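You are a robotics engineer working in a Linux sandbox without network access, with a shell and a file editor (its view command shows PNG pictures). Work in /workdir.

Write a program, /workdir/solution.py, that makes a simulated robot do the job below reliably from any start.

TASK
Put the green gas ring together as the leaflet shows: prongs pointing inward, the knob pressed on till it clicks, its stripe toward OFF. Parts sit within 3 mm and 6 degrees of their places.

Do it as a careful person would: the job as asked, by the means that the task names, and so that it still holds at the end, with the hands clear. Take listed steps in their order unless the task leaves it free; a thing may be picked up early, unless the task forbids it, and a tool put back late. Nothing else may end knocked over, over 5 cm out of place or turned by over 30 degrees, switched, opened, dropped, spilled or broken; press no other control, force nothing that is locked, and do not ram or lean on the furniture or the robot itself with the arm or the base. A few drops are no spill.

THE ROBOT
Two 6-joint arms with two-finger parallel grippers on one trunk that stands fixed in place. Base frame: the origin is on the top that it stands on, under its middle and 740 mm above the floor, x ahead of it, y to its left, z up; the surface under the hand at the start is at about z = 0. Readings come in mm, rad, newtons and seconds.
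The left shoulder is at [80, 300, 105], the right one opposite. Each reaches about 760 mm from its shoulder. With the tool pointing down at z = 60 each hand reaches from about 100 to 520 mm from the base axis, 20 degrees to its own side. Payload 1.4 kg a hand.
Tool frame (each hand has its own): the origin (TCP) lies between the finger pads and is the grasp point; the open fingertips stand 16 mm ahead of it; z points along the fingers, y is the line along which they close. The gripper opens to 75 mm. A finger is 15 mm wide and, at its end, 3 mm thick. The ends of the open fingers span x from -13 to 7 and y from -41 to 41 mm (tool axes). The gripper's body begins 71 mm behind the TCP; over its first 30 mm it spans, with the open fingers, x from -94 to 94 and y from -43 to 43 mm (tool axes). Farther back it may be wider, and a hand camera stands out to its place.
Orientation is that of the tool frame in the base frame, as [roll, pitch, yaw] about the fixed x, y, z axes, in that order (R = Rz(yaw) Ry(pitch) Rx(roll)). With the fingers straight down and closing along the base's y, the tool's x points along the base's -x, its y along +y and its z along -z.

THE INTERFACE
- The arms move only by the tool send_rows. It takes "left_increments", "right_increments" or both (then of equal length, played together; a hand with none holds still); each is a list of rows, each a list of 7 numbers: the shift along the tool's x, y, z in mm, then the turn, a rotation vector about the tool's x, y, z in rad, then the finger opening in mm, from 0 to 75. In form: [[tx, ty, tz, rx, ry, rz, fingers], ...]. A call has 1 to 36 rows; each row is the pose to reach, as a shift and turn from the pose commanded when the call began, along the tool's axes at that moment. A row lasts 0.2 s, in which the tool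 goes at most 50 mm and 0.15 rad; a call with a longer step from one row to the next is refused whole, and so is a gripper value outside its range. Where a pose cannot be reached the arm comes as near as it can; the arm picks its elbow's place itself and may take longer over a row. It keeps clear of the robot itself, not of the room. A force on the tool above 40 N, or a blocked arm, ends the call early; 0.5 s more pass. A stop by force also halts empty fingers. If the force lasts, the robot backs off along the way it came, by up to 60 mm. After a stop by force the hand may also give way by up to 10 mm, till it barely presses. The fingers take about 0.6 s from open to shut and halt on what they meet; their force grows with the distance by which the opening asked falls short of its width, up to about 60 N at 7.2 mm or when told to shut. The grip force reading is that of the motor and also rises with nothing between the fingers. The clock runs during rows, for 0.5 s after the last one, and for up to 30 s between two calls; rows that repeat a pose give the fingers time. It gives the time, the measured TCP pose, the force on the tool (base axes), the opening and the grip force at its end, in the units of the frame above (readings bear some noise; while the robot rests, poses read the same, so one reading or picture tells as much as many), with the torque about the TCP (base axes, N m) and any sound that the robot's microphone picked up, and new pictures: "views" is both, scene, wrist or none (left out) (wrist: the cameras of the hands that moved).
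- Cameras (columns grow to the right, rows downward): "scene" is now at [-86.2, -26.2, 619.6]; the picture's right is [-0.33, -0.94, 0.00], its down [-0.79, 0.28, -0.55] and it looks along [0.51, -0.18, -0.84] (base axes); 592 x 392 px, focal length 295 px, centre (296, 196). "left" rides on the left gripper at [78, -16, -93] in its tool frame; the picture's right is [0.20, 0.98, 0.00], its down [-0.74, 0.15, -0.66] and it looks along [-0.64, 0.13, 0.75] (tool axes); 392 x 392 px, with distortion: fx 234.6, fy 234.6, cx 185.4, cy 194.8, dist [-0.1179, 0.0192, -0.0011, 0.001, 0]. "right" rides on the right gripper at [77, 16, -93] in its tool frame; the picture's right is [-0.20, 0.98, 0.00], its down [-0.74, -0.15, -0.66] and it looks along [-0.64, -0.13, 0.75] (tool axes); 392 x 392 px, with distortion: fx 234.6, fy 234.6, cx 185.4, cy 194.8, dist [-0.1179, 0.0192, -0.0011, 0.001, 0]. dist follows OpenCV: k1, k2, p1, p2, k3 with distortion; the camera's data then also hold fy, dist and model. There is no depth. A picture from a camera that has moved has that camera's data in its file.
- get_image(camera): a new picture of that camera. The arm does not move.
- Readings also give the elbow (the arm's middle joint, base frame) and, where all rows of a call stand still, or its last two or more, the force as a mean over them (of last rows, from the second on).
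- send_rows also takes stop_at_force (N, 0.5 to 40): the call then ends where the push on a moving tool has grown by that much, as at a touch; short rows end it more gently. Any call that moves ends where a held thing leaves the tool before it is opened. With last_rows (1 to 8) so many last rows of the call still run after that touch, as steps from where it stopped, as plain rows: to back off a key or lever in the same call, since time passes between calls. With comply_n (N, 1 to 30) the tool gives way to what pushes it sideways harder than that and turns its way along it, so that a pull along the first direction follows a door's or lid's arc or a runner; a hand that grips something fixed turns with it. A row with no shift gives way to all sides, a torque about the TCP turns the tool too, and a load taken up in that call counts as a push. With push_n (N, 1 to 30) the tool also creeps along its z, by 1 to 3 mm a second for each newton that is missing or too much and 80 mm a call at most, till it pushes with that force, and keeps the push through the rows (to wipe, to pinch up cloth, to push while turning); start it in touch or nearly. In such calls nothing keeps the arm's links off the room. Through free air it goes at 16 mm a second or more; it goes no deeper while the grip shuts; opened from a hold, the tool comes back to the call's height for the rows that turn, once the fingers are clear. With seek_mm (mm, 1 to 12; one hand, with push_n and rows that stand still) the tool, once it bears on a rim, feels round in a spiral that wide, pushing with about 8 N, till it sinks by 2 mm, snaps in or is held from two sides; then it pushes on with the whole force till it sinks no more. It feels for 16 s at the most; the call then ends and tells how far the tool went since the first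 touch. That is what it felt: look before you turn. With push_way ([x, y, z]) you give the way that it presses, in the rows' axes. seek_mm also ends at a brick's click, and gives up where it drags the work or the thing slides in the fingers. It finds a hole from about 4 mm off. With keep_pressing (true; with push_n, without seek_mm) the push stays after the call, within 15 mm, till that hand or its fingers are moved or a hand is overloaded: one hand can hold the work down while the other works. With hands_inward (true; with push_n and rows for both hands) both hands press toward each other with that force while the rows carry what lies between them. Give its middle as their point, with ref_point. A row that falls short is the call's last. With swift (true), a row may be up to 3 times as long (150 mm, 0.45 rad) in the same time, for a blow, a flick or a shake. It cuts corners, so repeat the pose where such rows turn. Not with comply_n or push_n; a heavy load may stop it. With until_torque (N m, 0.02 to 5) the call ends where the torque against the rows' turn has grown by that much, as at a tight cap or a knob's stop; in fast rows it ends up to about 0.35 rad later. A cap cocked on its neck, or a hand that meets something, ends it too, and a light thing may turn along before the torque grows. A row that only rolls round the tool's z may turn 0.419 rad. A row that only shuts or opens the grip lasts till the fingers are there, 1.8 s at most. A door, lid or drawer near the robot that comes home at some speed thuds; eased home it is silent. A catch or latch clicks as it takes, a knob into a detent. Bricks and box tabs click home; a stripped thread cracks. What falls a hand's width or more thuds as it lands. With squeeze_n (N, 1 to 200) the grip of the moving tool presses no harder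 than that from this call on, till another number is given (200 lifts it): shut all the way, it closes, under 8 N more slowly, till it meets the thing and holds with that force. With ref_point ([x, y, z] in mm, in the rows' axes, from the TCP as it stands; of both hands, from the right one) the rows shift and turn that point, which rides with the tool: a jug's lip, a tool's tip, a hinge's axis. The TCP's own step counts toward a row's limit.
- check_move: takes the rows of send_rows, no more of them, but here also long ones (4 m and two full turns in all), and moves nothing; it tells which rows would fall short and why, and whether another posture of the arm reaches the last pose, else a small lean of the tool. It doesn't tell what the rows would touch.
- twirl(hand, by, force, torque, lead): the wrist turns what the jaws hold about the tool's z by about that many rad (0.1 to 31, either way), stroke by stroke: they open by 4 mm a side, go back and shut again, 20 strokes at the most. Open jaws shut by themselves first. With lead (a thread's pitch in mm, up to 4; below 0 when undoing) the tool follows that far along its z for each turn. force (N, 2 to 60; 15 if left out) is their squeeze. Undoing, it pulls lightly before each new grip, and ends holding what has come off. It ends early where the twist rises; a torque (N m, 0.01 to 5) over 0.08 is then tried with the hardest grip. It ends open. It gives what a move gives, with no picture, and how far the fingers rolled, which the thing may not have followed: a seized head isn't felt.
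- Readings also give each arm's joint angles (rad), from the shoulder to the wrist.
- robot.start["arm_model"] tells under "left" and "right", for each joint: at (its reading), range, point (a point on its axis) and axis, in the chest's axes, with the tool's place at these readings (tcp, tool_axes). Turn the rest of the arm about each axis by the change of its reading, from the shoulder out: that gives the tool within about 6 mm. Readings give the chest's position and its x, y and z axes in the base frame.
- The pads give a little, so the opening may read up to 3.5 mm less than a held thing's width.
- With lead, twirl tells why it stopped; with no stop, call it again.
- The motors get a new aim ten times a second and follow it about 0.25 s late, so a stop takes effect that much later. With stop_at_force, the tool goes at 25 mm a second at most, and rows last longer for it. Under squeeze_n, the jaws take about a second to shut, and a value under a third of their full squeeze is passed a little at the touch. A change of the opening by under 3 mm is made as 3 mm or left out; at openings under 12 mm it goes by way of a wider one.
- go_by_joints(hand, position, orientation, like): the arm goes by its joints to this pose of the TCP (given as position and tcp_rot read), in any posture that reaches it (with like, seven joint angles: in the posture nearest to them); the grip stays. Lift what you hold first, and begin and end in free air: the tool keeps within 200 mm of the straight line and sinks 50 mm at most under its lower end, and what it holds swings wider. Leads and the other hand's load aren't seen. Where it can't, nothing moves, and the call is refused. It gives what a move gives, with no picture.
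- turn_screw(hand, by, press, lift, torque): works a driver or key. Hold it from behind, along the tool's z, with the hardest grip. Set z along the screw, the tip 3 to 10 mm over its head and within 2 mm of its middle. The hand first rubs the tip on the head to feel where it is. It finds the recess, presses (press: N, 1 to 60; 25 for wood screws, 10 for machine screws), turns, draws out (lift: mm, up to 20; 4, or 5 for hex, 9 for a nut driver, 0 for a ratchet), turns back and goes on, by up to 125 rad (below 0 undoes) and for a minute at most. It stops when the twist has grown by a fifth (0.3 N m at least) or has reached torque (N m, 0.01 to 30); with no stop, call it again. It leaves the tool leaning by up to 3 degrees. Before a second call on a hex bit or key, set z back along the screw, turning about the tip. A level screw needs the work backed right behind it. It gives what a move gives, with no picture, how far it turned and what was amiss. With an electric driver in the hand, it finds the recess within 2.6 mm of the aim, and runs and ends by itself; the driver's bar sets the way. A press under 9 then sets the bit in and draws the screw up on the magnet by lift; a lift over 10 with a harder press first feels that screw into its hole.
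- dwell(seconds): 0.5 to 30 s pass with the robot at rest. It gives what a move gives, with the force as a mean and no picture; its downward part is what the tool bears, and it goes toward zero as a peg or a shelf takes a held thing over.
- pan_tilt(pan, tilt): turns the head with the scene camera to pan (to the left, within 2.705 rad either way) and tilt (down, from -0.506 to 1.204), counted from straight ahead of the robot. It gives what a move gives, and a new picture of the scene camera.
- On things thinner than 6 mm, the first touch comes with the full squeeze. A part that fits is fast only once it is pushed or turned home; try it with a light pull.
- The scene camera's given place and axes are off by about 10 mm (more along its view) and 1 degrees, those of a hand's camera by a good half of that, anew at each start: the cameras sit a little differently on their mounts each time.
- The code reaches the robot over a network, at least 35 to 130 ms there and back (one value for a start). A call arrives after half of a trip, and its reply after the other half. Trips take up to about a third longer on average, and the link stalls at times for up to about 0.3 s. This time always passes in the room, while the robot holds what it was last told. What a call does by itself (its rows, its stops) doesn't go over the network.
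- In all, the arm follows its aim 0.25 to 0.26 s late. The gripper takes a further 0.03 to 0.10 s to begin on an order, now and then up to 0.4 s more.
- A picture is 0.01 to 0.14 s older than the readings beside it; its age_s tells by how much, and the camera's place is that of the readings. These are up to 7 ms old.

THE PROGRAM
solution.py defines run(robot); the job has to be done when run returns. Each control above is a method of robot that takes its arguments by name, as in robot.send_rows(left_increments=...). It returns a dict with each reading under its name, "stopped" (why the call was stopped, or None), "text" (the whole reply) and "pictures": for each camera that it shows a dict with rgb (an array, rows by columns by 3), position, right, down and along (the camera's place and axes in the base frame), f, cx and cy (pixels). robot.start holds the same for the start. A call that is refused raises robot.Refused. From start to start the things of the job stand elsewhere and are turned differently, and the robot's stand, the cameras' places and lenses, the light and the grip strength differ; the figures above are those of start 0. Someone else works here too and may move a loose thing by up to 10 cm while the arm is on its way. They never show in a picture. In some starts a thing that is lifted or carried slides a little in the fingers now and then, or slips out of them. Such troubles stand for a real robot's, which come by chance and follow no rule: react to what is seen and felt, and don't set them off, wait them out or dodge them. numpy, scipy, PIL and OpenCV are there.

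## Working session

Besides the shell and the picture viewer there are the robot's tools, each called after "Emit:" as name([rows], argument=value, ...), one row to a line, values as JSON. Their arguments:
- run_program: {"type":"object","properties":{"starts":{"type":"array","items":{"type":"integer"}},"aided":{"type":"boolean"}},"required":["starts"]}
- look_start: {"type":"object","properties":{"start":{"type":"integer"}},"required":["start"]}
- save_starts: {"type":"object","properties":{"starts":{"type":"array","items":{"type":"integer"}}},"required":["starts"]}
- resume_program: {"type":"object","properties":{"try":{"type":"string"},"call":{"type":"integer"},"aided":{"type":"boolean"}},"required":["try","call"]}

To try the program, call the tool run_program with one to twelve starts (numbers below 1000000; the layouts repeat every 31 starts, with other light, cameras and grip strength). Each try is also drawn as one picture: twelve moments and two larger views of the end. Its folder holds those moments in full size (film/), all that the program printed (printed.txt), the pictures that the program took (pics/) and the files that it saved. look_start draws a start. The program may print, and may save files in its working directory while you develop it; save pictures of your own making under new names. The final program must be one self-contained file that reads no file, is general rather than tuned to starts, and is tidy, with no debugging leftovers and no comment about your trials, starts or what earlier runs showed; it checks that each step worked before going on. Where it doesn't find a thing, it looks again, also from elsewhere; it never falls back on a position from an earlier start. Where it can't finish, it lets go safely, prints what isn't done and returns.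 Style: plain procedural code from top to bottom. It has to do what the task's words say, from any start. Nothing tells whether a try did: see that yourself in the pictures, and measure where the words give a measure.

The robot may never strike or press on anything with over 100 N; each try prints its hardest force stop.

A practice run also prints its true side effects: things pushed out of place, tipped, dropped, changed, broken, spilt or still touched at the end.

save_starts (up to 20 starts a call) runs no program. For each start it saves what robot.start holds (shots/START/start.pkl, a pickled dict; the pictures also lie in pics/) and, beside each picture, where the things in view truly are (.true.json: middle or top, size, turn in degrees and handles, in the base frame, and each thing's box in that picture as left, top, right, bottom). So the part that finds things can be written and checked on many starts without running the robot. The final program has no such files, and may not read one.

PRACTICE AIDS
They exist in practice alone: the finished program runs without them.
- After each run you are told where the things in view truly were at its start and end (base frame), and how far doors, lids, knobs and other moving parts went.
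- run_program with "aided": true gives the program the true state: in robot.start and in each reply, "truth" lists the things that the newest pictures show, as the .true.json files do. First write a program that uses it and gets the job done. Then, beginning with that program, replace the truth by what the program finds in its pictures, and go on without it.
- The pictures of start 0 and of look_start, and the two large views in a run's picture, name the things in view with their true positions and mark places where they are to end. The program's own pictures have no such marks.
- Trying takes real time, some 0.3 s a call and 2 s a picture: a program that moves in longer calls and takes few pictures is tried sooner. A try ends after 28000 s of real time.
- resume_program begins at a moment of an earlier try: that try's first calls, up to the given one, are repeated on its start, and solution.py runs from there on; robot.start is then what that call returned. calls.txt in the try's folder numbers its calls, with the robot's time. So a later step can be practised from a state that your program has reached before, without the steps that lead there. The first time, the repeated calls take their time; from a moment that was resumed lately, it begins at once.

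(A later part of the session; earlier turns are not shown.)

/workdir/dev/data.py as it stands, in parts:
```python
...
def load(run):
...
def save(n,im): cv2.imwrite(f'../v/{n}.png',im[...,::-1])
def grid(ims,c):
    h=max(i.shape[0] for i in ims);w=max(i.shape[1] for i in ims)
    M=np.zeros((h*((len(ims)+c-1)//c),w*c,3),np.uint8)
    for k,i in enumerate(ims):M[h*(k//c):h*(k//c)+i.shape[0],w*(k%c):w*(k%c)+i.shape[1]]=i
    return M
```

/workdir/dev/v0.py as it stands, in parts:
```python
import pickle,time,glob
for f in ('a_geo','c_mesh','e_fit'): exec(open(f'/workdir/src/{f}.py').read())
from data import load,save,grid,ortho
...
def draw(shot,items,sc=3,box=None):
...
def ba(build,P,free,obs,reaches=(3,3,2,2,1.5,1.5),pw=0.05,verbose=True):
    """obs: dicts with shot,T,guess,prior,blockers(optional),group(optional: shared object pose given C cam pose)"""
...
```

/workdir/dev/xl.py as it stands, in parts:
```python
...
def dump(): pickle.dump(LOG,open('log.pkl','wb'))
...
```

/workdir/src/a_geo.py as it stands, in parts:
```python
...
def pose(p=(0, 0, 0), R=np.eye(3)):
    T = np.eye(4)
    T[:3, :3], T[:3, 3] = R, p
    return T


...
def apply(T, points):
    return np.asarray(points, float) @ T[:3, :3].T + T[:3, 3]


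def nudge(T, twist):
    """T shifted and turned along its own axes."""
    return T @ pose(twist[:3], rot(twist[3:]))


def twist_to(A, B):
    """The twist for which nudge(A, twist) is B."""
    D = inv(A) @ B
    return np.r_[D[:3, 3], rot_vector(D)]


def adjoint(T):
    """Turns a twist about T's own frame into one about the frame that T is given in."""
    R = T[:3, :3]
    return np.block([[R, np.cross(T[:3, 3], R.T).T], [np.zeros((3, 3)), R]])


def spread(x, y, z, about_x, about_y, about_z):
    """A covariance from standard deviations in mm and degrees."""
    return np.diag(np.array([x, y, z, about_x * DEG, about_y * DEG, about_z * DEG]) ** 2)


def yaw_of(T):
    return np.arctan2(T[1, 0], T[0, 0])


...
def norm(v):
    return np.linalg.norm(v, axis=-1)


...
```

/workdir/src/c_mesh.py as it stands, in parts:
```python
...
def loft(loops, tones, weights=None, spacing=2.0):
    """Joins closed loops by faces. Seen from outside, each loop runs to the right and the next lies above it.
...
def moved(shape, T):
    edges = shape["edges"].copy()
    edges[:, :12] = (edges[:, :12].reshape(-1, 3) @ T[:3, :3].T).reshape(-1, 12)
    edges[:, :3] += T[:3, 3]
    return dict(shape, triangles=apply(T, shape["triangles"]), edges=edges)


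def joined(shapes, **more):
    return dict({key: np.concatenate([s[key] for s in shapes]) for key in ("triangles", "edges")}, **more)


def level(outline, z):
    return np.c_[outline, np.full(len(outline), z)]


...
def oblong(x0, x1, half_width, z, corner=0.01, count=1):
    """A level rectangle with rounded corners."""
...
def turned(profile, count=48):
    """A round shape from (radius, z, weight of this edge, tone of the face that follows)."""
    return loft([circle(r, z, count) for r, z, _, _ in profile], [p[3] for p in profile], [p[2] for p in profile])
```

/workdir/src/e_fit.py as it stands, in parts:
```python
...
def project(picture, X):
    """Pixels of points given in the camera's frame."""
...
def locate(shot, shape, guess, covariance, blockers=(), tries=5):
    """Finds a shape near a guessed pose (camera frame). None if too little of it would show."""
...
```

View /workdir/v/a.png

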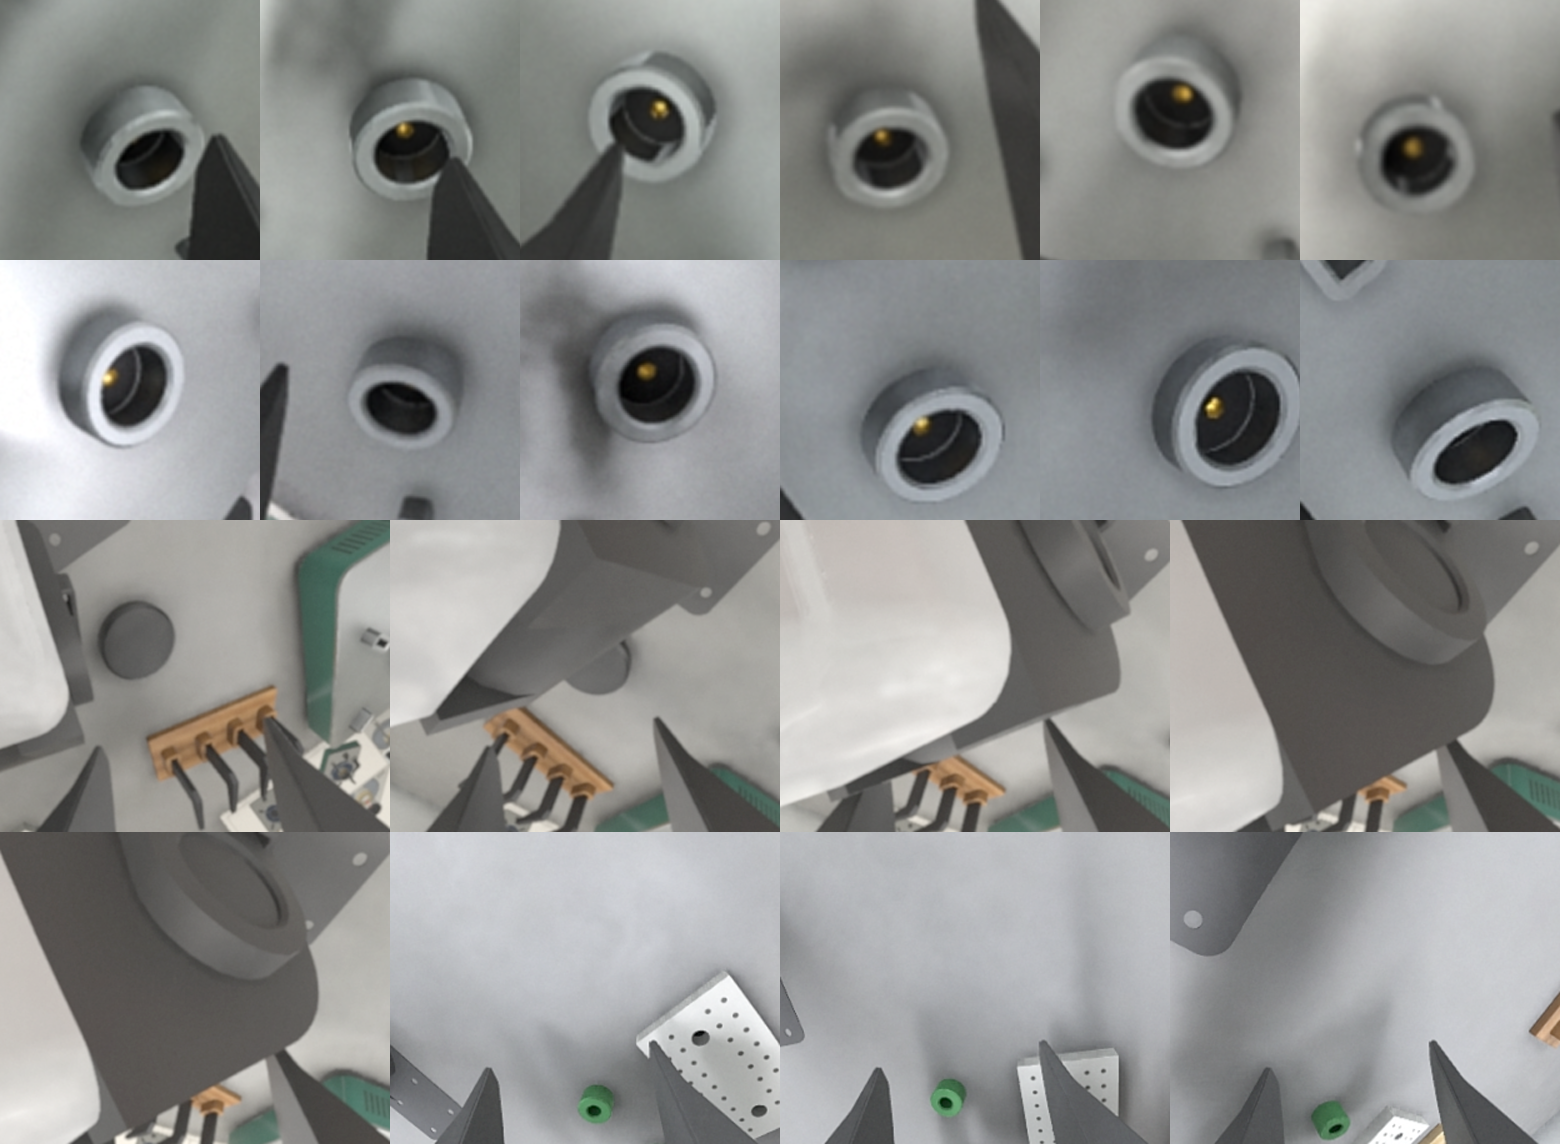

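```bash
cd /workdir && cat > src/b_arm.py <<'E'
# ---------------------------------------------------------------------------
# The arms
# ---------------------------------------------------------------------------

SIDE = {"left": 1, "right": -1}
UPPER_ARM, FOREARM, ELBOW_BEND, WRIST, HAND, CRANK = 264.0, 252.24, 0.2402, 74.0, 166.2, 44.0
LOWEST = np.array([-2.583, -1.535, 0.035, -1.535, 0.035, -2.059])
HIGHEST = np.array([3.019, 2.059, 3.054, 1.535, 3.106, 2.059])
DOWN = np.diag([-1.0, 1.0, -1.0])


def other(hand):
    return "left" if hand == "right" else "right"


def foot(hand):
    return np.array([60.0, 300.0 * SIDE[hand], 105.0])


def links(hand, q):
    """The shoulder, elbow, wrist and roll joint, and the tool's pose."""
    s = SIDE[hand]
    A = rz(-s * q[0])
    shoulder = foot(hand) + 20 * A[:, 0]
    elbow = shoulder + UPPER_ARM * A @ ry(q[1]) @ UP
    wrist = elbow + FOREARM * A @ ry(q[1] + q[2] - ELBOW_BEND) @ UP
    R = A @ ry(q[1] + q[2] + q[3])
    roller = wrist + WRIST * R[:, 2]
    R = R @ rx(s * (np.pi / 2 - q[4])) @ rz(-s * q[5])
    return np.array([shoulder, elbow, wrist, roller]), pose(roller + R @ [CRANK, 0, HAND], R)


def forward(hand, q):
    return links(hand, q)[1]


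def inverse(hand, T):
    """Joint angles for a tool pose; beyond the arm's length the elbow's angle falls below its range."""
    s = SIDE[hand]
    W = apply(T, [-CRANK, 0, -HAND]) - foot(hand)
    bearing = np.arctan2(W[1], W[0])
    M = rz(-bearing) @ T[:3, :3]
    pitch = np.arctan2(M[0, 2], M[2, 2]) % (2 * np.pi)
    r, z = norm(W[:2]) - 20 - WRIST * np.sin(pitch), W[2] - WRIST * np.cos(pitch)
    c = (r * r + z * z - UPPER_ARM ** 2 - FOREARM ** 2) / (2 * UPPER_ARM * FOREARM)
    bend = np.arccos(np.clip(c, -1, 1))
    shoulder = np.arctan2(r, z) - np.arctan2(FOREARM * np.sin(bend), UPPER_ARM + FOREARM * np.cos(bend))
    elbow = bend + ELBOW_BEND if c < 0.995 else -c
    return np.array([-s * bearing, shoulder, elbow, pitch - shoulder - bend - ELBOW_BEND,
                     np.pi / 2 + s * np.arcsin(np.clip(M[1, 2], -1, 1)), -s * np.arctan2(M[1, 0], M[1, 1])])


def leeway(q):
    return min((q - LOWEST).min(), (HIGHEST - q).min())


E
cat > src/d_shapes.py <<'E'
FINGER = [(-62, 7, -72, 26, 4), (-47, 7, -62, 22.6, 3.2), (-11, 7, -28.7, 7.5, 0.85), (16, 7, -5.2, 2.8, 0)]


def fingers_shape(opening):
    """Each row of FINGER is a section: z, front x, back x, and the outer and inner y from the pad."""
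    loops = [[(front, inner, z), (front, outer, z), (back, min(outer, inner + 3), z), (back, inner, z)]
             for z, front, back, outer, inner in FINGER]
    loops = np.array(loops + [[(0, 1.5, 16)] * 4]) + [0, opening / 2, 0]
    return joined([loft(side, [-1] * 4, [0, 0.5, 1, 1, 0]) for side in (loops, loops[:, ::-1] * [1, -1, 1])],
                  mix=GREY, plain=True)


GREY = (0.33, 0.34, 0.33)
PLATE_TOP, SPINDLE_X = 57.4, -112.4
SOCKETS = [pose(R=rz(a * DEG)) @ pose([88.3, 0, 0]) for a in (45, -45, 135, -135)]


def stove_shape():
    plate = loft([oblong(-143.1, 103, 103, z, 14.8, 5) for z in (8, PLATE_TOP)] + [level(np.zeros((24, 2)), PLATE_TOP)],
                 [0, 0], [0, 0.5, 0], 4)
    socket = loft([oblong(-15.2, 15.2, 7, PLATE_TOP, 2.5, 2), oblong(-15.2, 15.2, 7, 70.7, 2.5, 2),
                   oblong(-11.7, 11.7, 3.43, 70.7, 0.3, 2), oblong(-11.7, 11.7, 3.43, PLATE_TOP, 0.3, 2)],
                  [0, 0, -1], [0, 0.3, 1, 0])
    collar = turned([(20, PLATE_TOP, 0, 0), (20, 74, 0.3, 0), (12.8, 74, 1, -1), (12.8, PLATE_TOP, 0, 0)])
    boss = turned([(8.3, PLATE_TOP, 0, 0), (8.3, 60.4, 0.5, 0), (0, 60.4, 0, 0)], 24)
    spindle = turned([(2.93, 60.4, 1, -1), (2.93, 68.9, 1, -1), (0, 68.9, 0, 0)], 16)
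    return joined([plate, collar, moved(joined([boss, spindle]), pose([SPINDLE_X, 0, 0]))]
                  + [moved(socket, T) for T in SOCKETS], mix=(0.1, 0.3, 0.6))


E
cat > src/f_belief.py <<'E'
# ---------------------------------------------------------------------------
# What the pictures have taught: one Kalman filter for the joints' offsets, the cameras'
# mounts, and the x, y and yaw of the stove and of the loose thing that is being looked at
# ---------------------------------------------------------------------------

OFFSETS = {"left": slice(0, 6), "right": slice(12, 18)}
MOUNT = {"left": slice(6, 12), "right": slice(18, 24)}
STOVE, LOOSE = slice(24, 27), slice(27, 30)
DRAWN_MOUNT = {hand: pose([77.6, -16 * s, -93.4], rz(-11.71 * DEG * s) @ ry(-41.03 * DEG) @ rz(np.pi / 2))
               for hand, s in SIDE.items()}
PICTURE_NOISE = spread(0.7, 0.7, 0.9, 0.25, 0.25, 0.25)

belief = {}


def begin_belief():
    arm = np.r_[np.array([1.3, 0.5, 0.5, 1.6, 1.6, 3.0]) * DEG, 3.5, 3.5, 6, [0.35 * DEG] * 3]
    belief["mean"], belief["covariance"] = np.zeros(30), np.diag(np.r_[arm, arm, np.ones(6)] ** 2)


def suppose(slot, T, mm, degrees):
    """Forgets where a thing was and takes it to be about at T."""
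    belief["mean"][slot] = T[0, 3], T[1, 3], yaw_of(T)
    P = belief["covariance"]
    P[slot], P[:, slot] = 0, 0
    P[slot, slot] = np.diag([mm, mm, degrees * DEG]) ** 2


def flat(x, y, yaw=0.0):
    return pose([x, y, 0], rz(yaw))


def place_of(slot):
    return flat(*belief["mean"][slot])


def mount(hand, mean=None):
    return nudge(DRAWN_MOUNT[hand], (belief["mean"] if mean is None else mean)[MOUNT[hand]])


def true_tool(hand, q, mean=None):
    return forward(hand, q + (belief["mean"] if mean is None else mean)[OFFSETS[hand]])


def joints_for(hand, T):
    """The readings at which the tool truly is at T."""
    return inverse(hand, T) - belief["mean"][OFFSETS[hand]]


def camera_of(shot, mean=None):
    return true_tool(shot["hand"], shot["joints"], mean) @ mount(shot["hand"], mean)


def sight(shot, shape, expected, noise, enough, blockers=(), learn=True):
    """Fits a shape whose pose in the camera's frame is expected(mean), give or take the noise, and learns from it."""
    mean, P = belief["mean"], belief["covariance"]
    guess = expected(mean)
    H = np.array([twist_to(guess, expected(mean + 1e-4 * e)) / 1e-4 for e in np.eye(len(mean))]).T
    C = H @ P @ H.T + noise
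    fit = locate(shot, shape, guess, C, blockers)
    if fit is None or fit["merit"] < enough:
        return None
    if learn:
        belief["mean"] = mean + P @ H.T @ np.linalg.solve(C, twist_to(guess, fit["pose"]))
        gain = fit["information"] @ np.linalg.inv(np.eye(6) + C @ fit["information"])
        P = P - P @ H.T @ gain @ H @ P
        belief["covariance"] = (P + P.T) / 2
    return fit


def sight_fingers(shot):
    return sight(dict(shot, free=above_gripper()), fingers_shape(shot["opening"]),
                 lambda mean: inv(mount(shot["hand"], mean)), spread(0.2, 0.2, 0.2, 0.05, 0.05, 0.05), 0.45)


def sight_standing(shot, slot, shape, enough, blockers=(), within=np.eye(4), play=np.zeros((6, 6))):
    """Fits a thing that stands on the table, or one at the pose `within` in its frame."""
    def expected(mean):
        return inv(camera_of(shot, mean)) @ flat(*mean[slot]) @ within

    A = adjoint(inv(expected(belief["mean"])))
    return sight(shot, shape, expected, A @ PICTURE_NOISE @ A.T + play, enough, blockers)


def above_gripper():
    free = np.ones((392, 392), bool)
    free[292:] = False
    return free


def beside_fingers(shot):
    """The pixels of a hand's picture that the gripper leaves free."""
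    covered = np.zeros((392, 392), np.uint8)
    corners = project(shot, apply(inv(mount(shot["hand"])), fingers_shape(shot["opening"])["triangles"]))
    for triangle in corners.round().astype(np.int32):
        cv2.fillConvexPoly(covered, triangle, 1)
    return above_gripper() & (cv2.dilate(covered, cv2.getStructuringElement(cv2.MORPH_ELLIPSE, (7, 7))) == 0)


E
cd dev && sed -i "s/for f in ('a_geo','c_mesh','e_fit')/for f in ('a_geo','b_arm','c_mesh','d_shapes','e_fit','f_belief')/" v0.py && export OMP_NUM_THREADS=1 OPENBLAS_NUM_THREADS=1 && cat > pa1.py <<'E'
from v0 import *
print(DRAWN_MOUNT['left'][:3,:3].round(4).tolist(),DRAWN_MOUNT['right'][:3,:3].round(4).tolist())
ST=stove_shape();out={}
for run in ('007_start21','007_start12'):
    D=load(run);begin_belief()
    for d in D:
        h=d['h'];d['shot']=dict(d['p'],hand=h,joints=np.delete(np.array(d['r'][h+'_joint angles']),2),opening=d['r'][h+'_gripper_width'])
    for h in SIDE:
        F=[d for d in D if d['tag']=='fingers' and d['h']==h]
        for d in (F[0],F[4]):
            f=sight_fingers(d['shot']);print(h,f['share'],belief['mean'][MOUNT[h]]/[1,1,1,DEG,DEG,DEG])
    for d in D:d['shot']['free']=beside_fingers(d['shot'])
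    b=D[0]['truth']['gas ring body'];S=pose([*b['centre'][:2],0],rz((b['yaw']+90)*DEG))@pose([8,0,0])
    suppose(STOVE,S,1,.5)
    for d in D:
        if d['tag']=='stove':
            G=inv(camera_of(d['shot']))@place_of(STOVE)
            f=sight_standing(d['shot'],STOVE,ST,.3)
            print(d['h'],f and (round(f['share'],2),twist_to(G,f['pose'])/[1,1,1,DEG,DEG,DEG]))
    for h in SIDE:print(belief['mean'][OFFSETS[h]]/DEG,np.sqrt(np.diag(belief['covariance'])[OFFSETS[h]])/DEG)
    out[run]=[dict(shot={k:v for k,v in d['shot'].items() if isinstance(k,str)},C=camera_of(d['shot']),tag=d['tag'],truth=d['truth']) for d in D]
pickle.dump(out,open('pa1.pkl','wb'))
E
python3 pa1.py
```

```text
[[0.203, -0.7387, -0.6428], [0.9792, 0.1531, 0.1332], [0.0, -0.6565, 0.7544]] [[-0.203, -0.7387, -0.6428], [0.9792, -0.1531, -0.1332], [0.0, -0.6565, 0.7544]]
left 0.8250730519897173 [-5.6   1.25  1.25  0.37 -0.16  0.3 ]
left 0.8421990178369323 [-5.79  1.35  1.24  0.44 -0.08  0.3 ]
right 0.782616575735592 [ 0.04 -2.71 -1.62  0.12  0.08  0.15]
right 0.8048964328579505 [-0.75 -2.72 -1.56  0.13  0.38  0.06]
left (np.float64(0.66), array([  2.09, -10.31,   0.55,  -0.53,  -0.71,  -2.61]))
left (np.float64(0.71), array([ 0.76,  2.28, -0.51,  0.1 ,  0.13,  0.27]))
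left (np.float64(0.63), array([ 1.3 , -0.79,  0.9 , -0.33, -0.13,  0.12]))
left (np.float64(0.69), array([-1.6 ,  0.08, -0.41, -0.09,  0.18,  0.08]))
left (np.float64(0.72), array([-1.5 ,  1.52, -0.66,  0.11,  0.23,  0.05]))
left (np.float64(0.63), array([-1.11, -0.55, -1.07,  0.03,  0.1 , -0.  ]))
left (np.float64(0.65), array([-2.69, -1.34, -1.9 , -0.05,  0.37, -0.27]))
left (np.float64(0.68), array([-0.04, -2.05, -0.42, -0.1 , -0.07, -0.28]))
right (np.float64(0.66), array([ -1.72, -14.21,  -2.85,  -1.24,   1.58,  -3.72]))
right (np.float64(0.66), array([-0.32,  2.2 , -0.65,  0.28,  0.24, -0.06]))
right (np.float64(0.74), array([ 1.03,  1.57, -0.9 ,  0.19,  0.21, -0.24]))
right (np.float64(0.62), array([ 1.38,  0.02, -1.21,  0.05, -0.18,  0.  ]))
right (np.float64(0.65), array([ 1.48, -0.42,  0.93,  0.09, -0.2 ,  0.05]))
right (np.float64(0.67), array([ 2.43, -0.63,  1.14,  0.09, -0.29,  0.01]))
right (np.float64(0.63), array([ 1.09, -0.99,  1.08, -0.  , -0.11,  0.01]))
right (np.float64(0.64), array([-1.99,  1.45, -0.92,  0.19,  0.29,  0.05]))
[-0.61  0.18 -0.41  1.51 -0.13  2.27] [0.13 0.18 0.23 0.16 0.12 0.29]
[ 1.3  -0.27 -0.12 -1.04  0.66 -2.93] [0.12 0.19 0.26 0.16 0.1  0.28]
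left 0.7671259744718869 [-2.35 -1.02 -5.18 -0.07  0.16  0.39]
left 0.8229146505352324 [-2.46 -0.99 -5.17 -0.06  0.21  0.39]
right 0.8127865934493771 [ 0.57 -7.22 -3.41  0.1   0.29 -0.06]
right 0.9124945876606949 [ 0.2  -7.26 -3.4   0.09  0.42 -0.1 ]
left (np.float64(0.7), array([ 2.29,  1.65, -4.24,  0.04,  0.94, -0.84]))
left (np.float64(0.77), array([-2.02,  1.71,  0.49,  0.24,  0.34, -0.14]))
left (np.float64(0.75), array([-2.25,  0.94, -0.71,  0.36,  0.11, -0.13]))
left (np.float64(0.66), array([-0.73, -2.38,  0.98, -0.17, -0.17, -0.17]))
left (np.float64(0.71), array([-0.33,  2.93, -0.81,  0.39,  0.02,  0.02]))
left (np.float64(0.62), array([-1.69, -0.9 ,  0.67,  0.04, -0.  , -0.18]))
left (np.float64(0.63), array([ 0.57, -0.56,  1.51, -0.22, -0.05, -0.29]))
left (np.float64(0.71), array([ 2.44,  2.73,  0.87,  0.24, -0.27,  0.17]))
right (np.float64(0.59), array([ 3.02, 20.69,  8.61,  3.67,  0.52, -2.65]))
right (np.float64(0.63), array([-1.14, -4.36, -3.76, -0.76,  0.19, -0.05]))
right (np.float64(0.6), array([-1.13, -2.67, -2.53, -0.45,  0.22, -0.31]))
right (np.float64(0.57), array([-1.21, -0.62, -1.17, -0.05,  0.09,  0.15]))
right (np.float64(0.58), array([-1.78,  4.54,  1.24,  0.71,  0.1 ,  0.53]))
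right (np.float64(0.52), array([-2.73, -3.08, -1.78, -0.47,  0.26, -0.13]))
right (np.float64(0.67), array([ 1.33,  1.2 ,  2.69,  0.31, -0.48,  0.14]))
right (np.float64(0.65), array([-0.08,  1.06,  1.17,  0.21, -0.22,  0.18]))
[ 1.67  0.01 -0.19 -0.46  1.48  1.33] [0.14 0.18 0.22 0.16 0.11 0.31]
[-0.06  0.26 -0.11  1.5   2.1  -2.99] [0.16 0.22 0.26 0.21 0.17 0.33]
```

```bash
cd /workdir/dev && sed -i 's/PICTURE_NOISE = spread(0.7, 0.7, 0.9, 0.25, 0.25, 0.25)/PICTURE_NOISE = spread(1.2, 1.0, 1.1, 0.28, 0.28, 0.28)/' ../src/f_belief.py && export OMP_NUM_THREADS=1 OPENBLAS_NUM_THREADS=1 && cat > pa2.py <<'E'
from v0 import *
import sys
O=pickle.load(open('pa1.pkl','rb'))
names={'dish':'enamel drip dish','head':'burner head','flame':'brass flame ring','cap':'burner cap','knob':'gas ring knob'}
def dish(p): return joined([turned([(p['rb'],0,.5,-1),(p['ro'],p['zo'],1,-1),(p['ri'],p['zi'],.5,-1),(p['rf'],p['zf'],.3,-1),(p['rh'],p['zh'],1,-1),(p['rh'],0,1,-1)],64)],mix=(1,0,0))
def head(p): return joined([turned([(p['rs'],0,.3,0),(p['rs'],p['z1'],0,0),(p['ro'],p['z1'],.5,0),(p['ro'],p['z2'],1,0),(p['rb'],p['z2'],.5,0),(p['rb'],p['z3'],.5,0),(p['ri'],p['z3'],1,-1),(p['rh'],p['z4'],.3,-2),(p['rh'],0,0,0)])],mix=GREY)
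def flame(p): return joined([turned([(p['ro'],0,1,-1),(p['ro'],p['z1'],1,-1),(p['ri'],p['z1'],1,-1),(p['ri'],0,1,-1)])],mix=(-.3,0,1.),plain=True)
def cap(p): return joined([turned([(p['rs'],0,.3,-1),(p['rs'],p['z1'],0,-1),(p['ro'],p['z1'],1,-1),(p['ro'],p['z2'],1,-1),(p['rt'],p['z3'],1,-1),(0,p['z3'],0,-1)])],mix=GREY,plain=True)
def knob(p):
    disc=turned([(p['ro'],0,1,-1),(p['rt'],p['z1'],1,-1),(0,p['z1'],0,-1)],32)
    fin=loft([oblong(-p['l0'],p['l0'],p['w0'],p['z1'],.5,1),oblong(-p['l1'],p['l1'],p['w1'],p['z2'],.5,1),oblong(p['s0'],p['s1'],p['sw'],p['z2']),level(np.tile([(p['s0']+p['s1'])/2,0],(8,1)),p['z2'])],[-1,-1,1],[0,1,1.5,0],1.5)
    return joined([disc,fin],mix=GREY,plain=True)
CFG={'dish':(dish,dict(rb=61,ro=66,zo=19,ri=63,zi=19,rf=58,zf=2,rh=20.6,zh=2),'rb ro zo ri zi rf zf rh zh'),
'head':(head,dict(rs=12.3,z1=14,ro=27,z2=24,rb=17.5,z3=31,ri=15,rh=9,z4=14),'z1 ro z2 rb z3 ri rh z4'),
'flame':(flame,dict(ro=27,ri=18,z1=14),'ro ri z1'),
'cap':(cap,dict(rs=17.5,z1=8,ro=28.5,z2=14,rt=26,z3=17),'rs z1 ro z2 rt z3'),
'knob':(knob,dict(ro=17,rt=16.5,z1=10,l0=16,l1=16,w0=5.5,w1=5,z2=27,s0=2,s1=15,sw=1.8),'ro rt z1 l0 l1 w0 w1 z2 s0 s1 sw')}
if __name__=='__main__':
  ims=[]
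  for tag in sys.argv[1:]:
    build,P,free=CFG[tag];obs=[];M=build(P)
    for run,D in O.items():
        ob=[]
        for d in D:
            if d['tag']!=tag:continue
            t=d['truth'][names[tag]];G=inv(d['C'])@flat(*t['centre'][:2],t['yaw']*DEG)
            uv=project(d['shot'],G[:3,3])
            if uv[1]>230 or uv[1]<15 or not 40<uv[0]<350:continue
            r=locate(d['shot'],M,G,spread(3,3,1.5,.4,.4,2))
            if r is None:continue
            ob.append(dict(shot=d['shot'],T=r['pose'],guess=G,prior=np.linalg.inv(spread(1.5,1.5,1.2,.4,.4,2)),C=d['C']))
        obs+=ob
    P=ba(build,P,free.split(),obs,verbose=False,pw=.3)
    print(tag,np.array([o['share'] for o in obs]));E=np.array([twist_to(o['guess'],o['T']) for o in obs])/[1,1,1,DEG,DEG,DEG];print(E.mean(0),E.std(0))
    M=build(P)
    for o in obs[::max(1,len(obs)//6)][:6]:
        X=apply(o['T'],[0,0,12]);uv=project(o['shot'],X);s={'dish':85,'knob':30}.get(tag,42)*234/norm(X)
        im=draw(o['shot'],[(M,o['T'])],5,(uv[0]-s,uv[1]-s,uv[0]+s,uv[1]+s));ims.append(cv2.resize(im,(300,300),interpolation=cv2.INTER_AREA))
  save('a',grid(ims,6))
E
python3 pa2.py dish head flame cap knob
```

```text
rb=59.29(0.36), ro=65.55(0.13), zo=16.97(0.35), ri=62.14(0.13), zi=19.37(0.35), rf=58.50(0.14), zf=3.67(0.39), rh=20.05(0.06), zh=1.26(0.38)
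dish [0.8  0.64 0.75 0.67 0.73 0.73 0.76 0.73 0.63 0.7  0.56 0.58 0.55 0.56 0.64 0.54 0.7  0.59]
[-2.84 -1.73 -0.04  0.06 -0.23  0.02] [2.15 2.7  2.24 0.35 0.4  0.1 ]
z1=15.67(0.53), ro=26.95(0.09), z2=26.53(0.49), rb=18.11(0.07), z3=32.46(0.48), ri=15.20(0.06), rh=8.78(0.10), z4=21.46(0.54)
head [0.82 0.63 0.85 0.82 0.67 0.71 0.85 0.81 0.88 0.69 0.75 0.73 0.81 0.8  0.81 0.73 0.58 0.78]
[-1.76  1.33 -0.01 -0.13 -0.12 -0.03] [1.2  1.25 1.49 0.14 0.14 0.03]
ro=26.71(0.07), ri=19.24(0.07), z1=13.85(0.22)
flame [0.79 0.88 0.86 0.56 0.75 0.89 0.77 0.8  0.69 0.84 0.84 0.83 0.88 0.88 0.89 0.43 0.77 0.56]
[ 2.3  -3.77  0.26  0.03  0.03  0.  ] [1.26 1.95 1.   0.04 0.05 0.03]
rs=17.56(1.83), z1=1.54(0.48), ro=28.94(0.09), z2=10.46(0.46), rt=26.71(1.12), z3=12.31(0.92)
cap [0.49 0.84 0.6  0.84 0.83 0.77 0.77 0.01 0.72 0.12 0.86 0.75 0.89 0.48 0.86 0.84 0.86 0.98 0.93 0.92]
[-0.63 -1.08 -0.   -0.02  0.02  0.01] [2.53 3.5  1.13 0.07 0.08 0.04]
ro=17.51(0.13), rt=17.45(0.11), z1=7.80(0.59), l0=16.42(0.34), l1=13.93(0.15), w0=6.43(0.66), w1=7.52(0.18), z2=21.27(0.47), s0=1.35(0.70), s1=15.85(0.28), sw=0.58(0.21)
knob [0.36 0.35 0.32 0.33 0.39 0.4  0.37 0.38 0.31 0.21 0.33 0.26 0.38 0.33 0.12 0.19 0.34 0.1  0.38 0.43]
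[ 0.31 -1.01 -0.42 -0.    0.01  0.03] [1.86 3.48 0.57 0.03 0.04 0.29]
```

View /workdir/v/a.png

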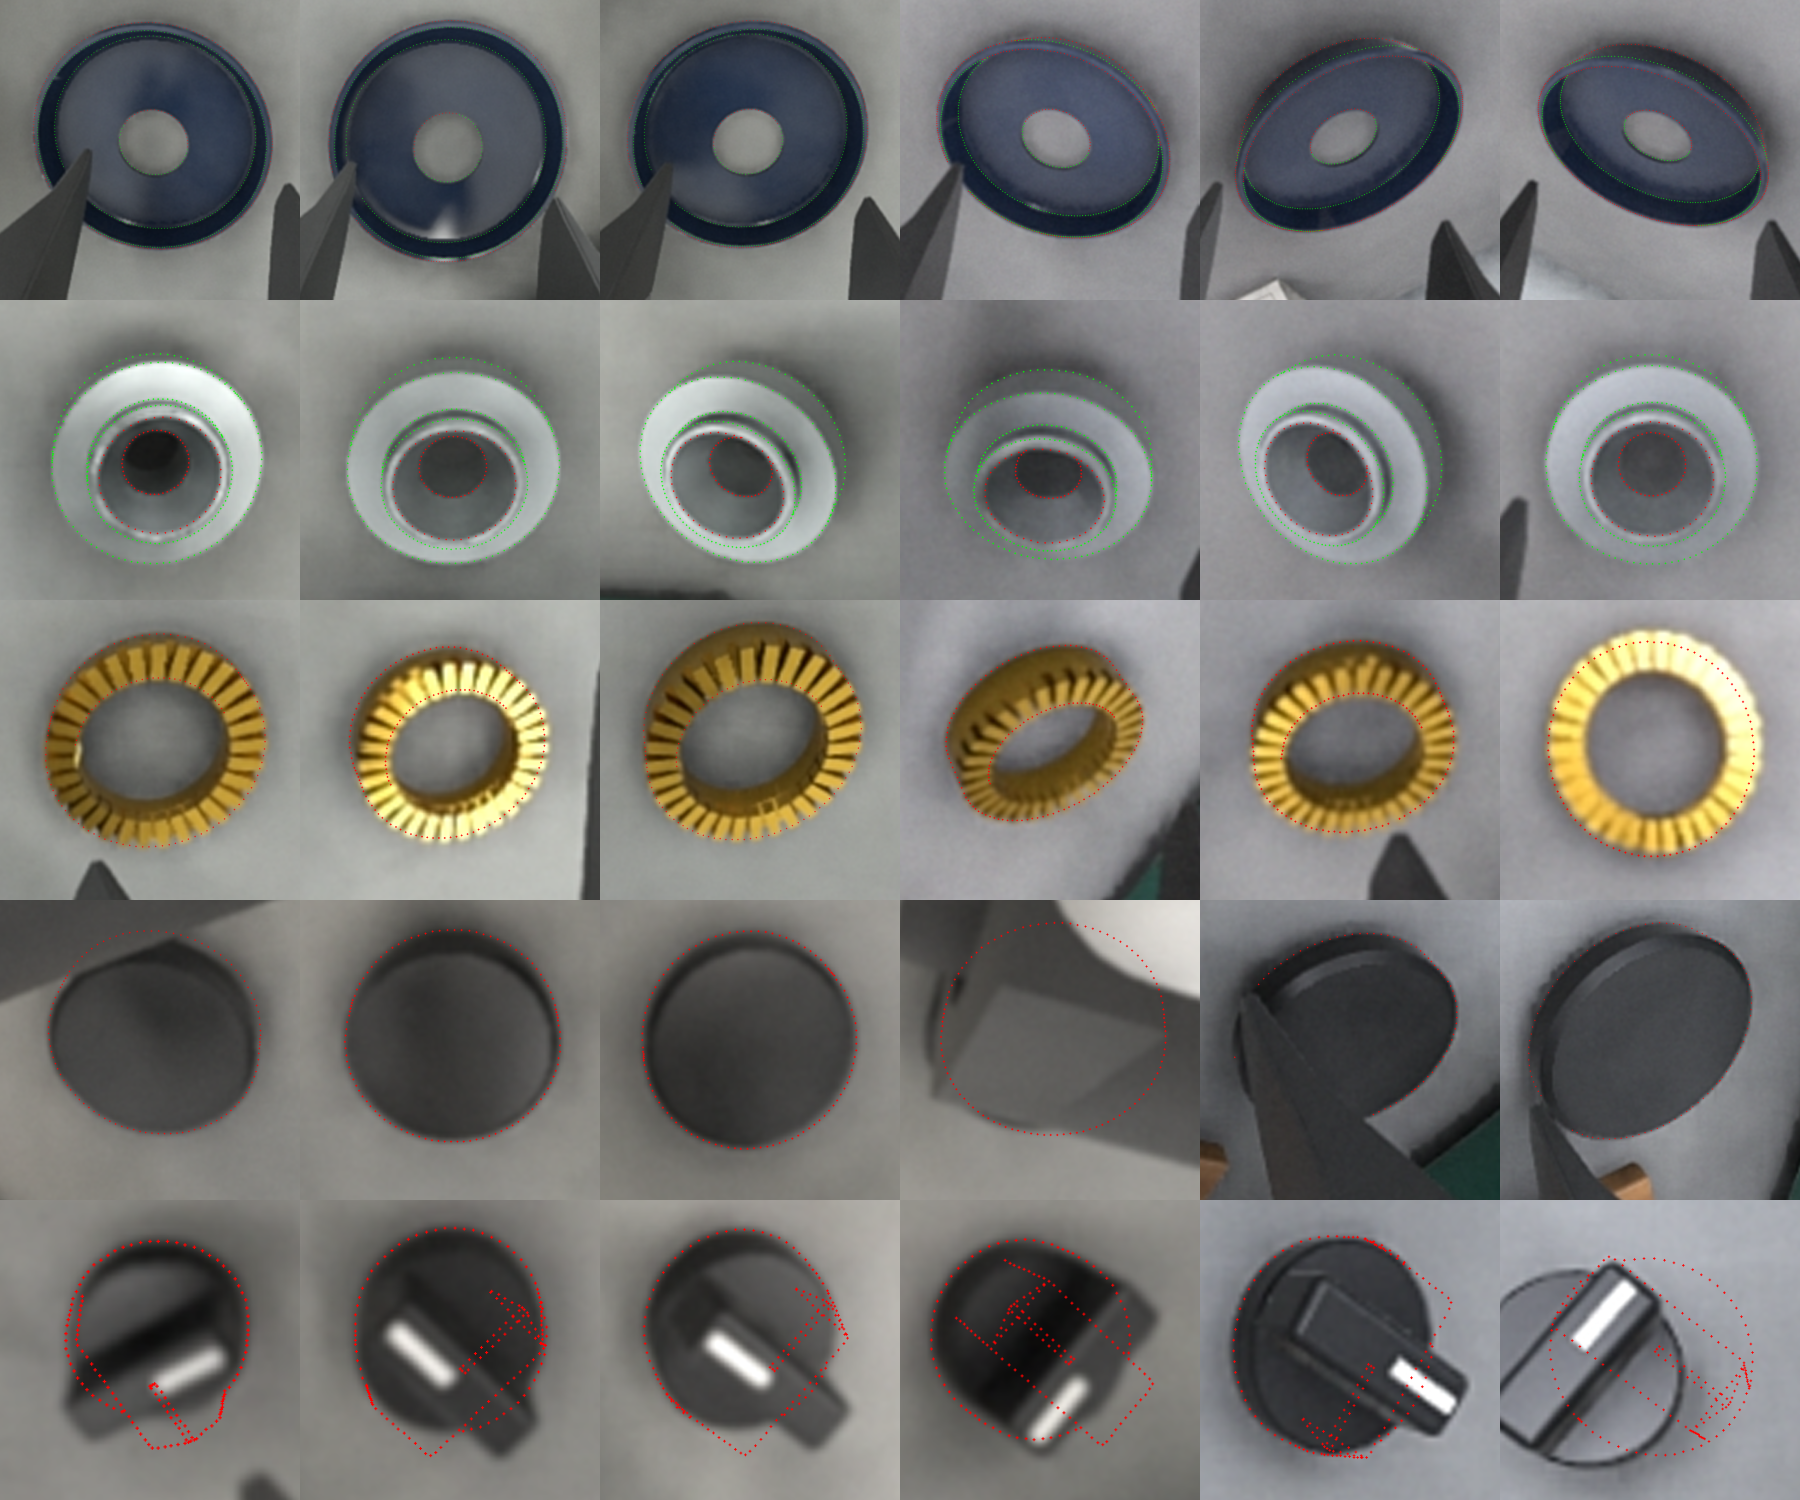

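```bash
cd /workdir/dev && export OMP_NUM_THREADS=1 OPENBLAS_NUM_THREADS=1 && python3 - <<'E'
s=open('pa2.py').read()
s=s.replace("t['yaw']*DEG","(t['yaw']+90)*DEG").replace("mix=(-.3,0,1.)","mix=(-.5,-.5,1.)")
s=s.replace("'rb ro zo ri zi rf zf rh zh'","'rb zo ri rf zf rh zh'").replace("'z1 ro z2 rb z3 ri rh z4'","'z1 z2 rb ri rh z4'").replace("'ro ri z1'","'ri z1'").replace("'rs z1 ro z2 rt z3'","'z1 z2 rt'").replace("'ro rt z1 l0 l1 w0 w1 z2 s0 s1 sw'","'rt z1 l0 l1 w0 w1 z2 s0 s1 sw'")
s=s.replace("if r is None:continue","if r is None or r['share']<.4:continue").replace("spread(1.5,1.5,1.2,.4,.4,2)","spread(4,4,3,.4,.4,2)").replace("spread(3,3,1.5,.4,.4,2)","spread(4,4,3,.4,.4,2)")
s=s.replace("(p['rt'],p['z3'],1,-1),(0,p['z3'],0,-1)])],mix=GREY,plain=True)","(p['rt'],p['z3'],1,-1),(0,p['z3'],0,-1)])],mix=GREY,plain=False)")
s=s.replace("[0,1,1.5,0],1.5)\n    return joined([disc,fin],mix=GREY,plain=True)","[0,1,1.5,0],1.5)\n    return joined([disc,fin],mix=GREY,plain=False)")
open('pa2.py','w').write(s)
E
python3 pa2.py dish head; python3 pa2.py flame cap knob
```

```text
rb=60.31(0.14), zo=16.54(0.11), ri=62.54(0.04), rf=58.85(0.08), zf=3.22(0.17), rh=20.18(0.04), zh=0.72(0.12)
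dish [0.8  0.64 0.75 0.68 0.73 0.74 0.76 0.74 0.63 0.7  0.57 0.6  0.56 0.56 0.65 0.54 0.7  0.6 ]
[-2.31  3.36 -0.82 -0.22  0.02 -0.02] [2.04 2.39 2.54 0.36 0.32 0.09]
z1=14.12(0.16), z2=25.04(0.07), rb=18.14(0.04), ri=15.23(0.03), rh=8.79(0.10), z4=19.98(0.23)
head [0.82 0.63 0.85 0.82 0.67 0.71 0.86 0.81 0.89 0.69 0.75 0.73 0.81 0.8  0.81 0.73 0.58 0.78]
[ 1.34  1.97  1.12 -0.06  0.09 -0.03] [1.21 1.14 1.7  0.13 0.13 0.04]
ri=18.73(0.07), z1=13.27(0.21)
flame [0.61 0.87 0.83 0.73 0.72 0.9  0.78 0.74 0.74 0.89 0.74 0.86 0.82 0.83 0.83 0.9  0.82 0.75]
[-4.47 -1.85  0.2   0.04  0.02  0.  ] [1.81 1.61 1.87 0.07 0.06 0.04]
z1=6.72(0.12), z2=14.69(0.08), rt=26.17(0.04)
cap [0.57 0.64 0.61 0.65 0.63 0.65 0.64 0.57 0.71 0.7  0.74 0.32 0.71 0.73 0.82 0.92 0.76 0.68]
[-0.36  2.41 -1.7   0.02  0.02 -0.03] [4.48 3.17 0.87 0.07 0.09 0.05]
rt=17.36(0.06), z1=9.18(0.26), l0=16.74(0.26), l1=15.74(0.08), w0=4.69(0.17), w1=5.43(0.04), z2=26.87(0.26), s0=1.82(0.13), s1=14.94(0.15), sw=1.50(0.04)
knob [0.68 0.75 0.64 0.63 0.62 0.62 0.6  0.72 0.73 0.7  0.67 0.64 0.71 0.78 0.9  0.85 0.79 0.63 0.86 0.75]
[-2.56 -0.1  -0.3  -0.07 -0.02  0.37] [4.78 1.38 1.25 0.1  0.03 0.72]
```

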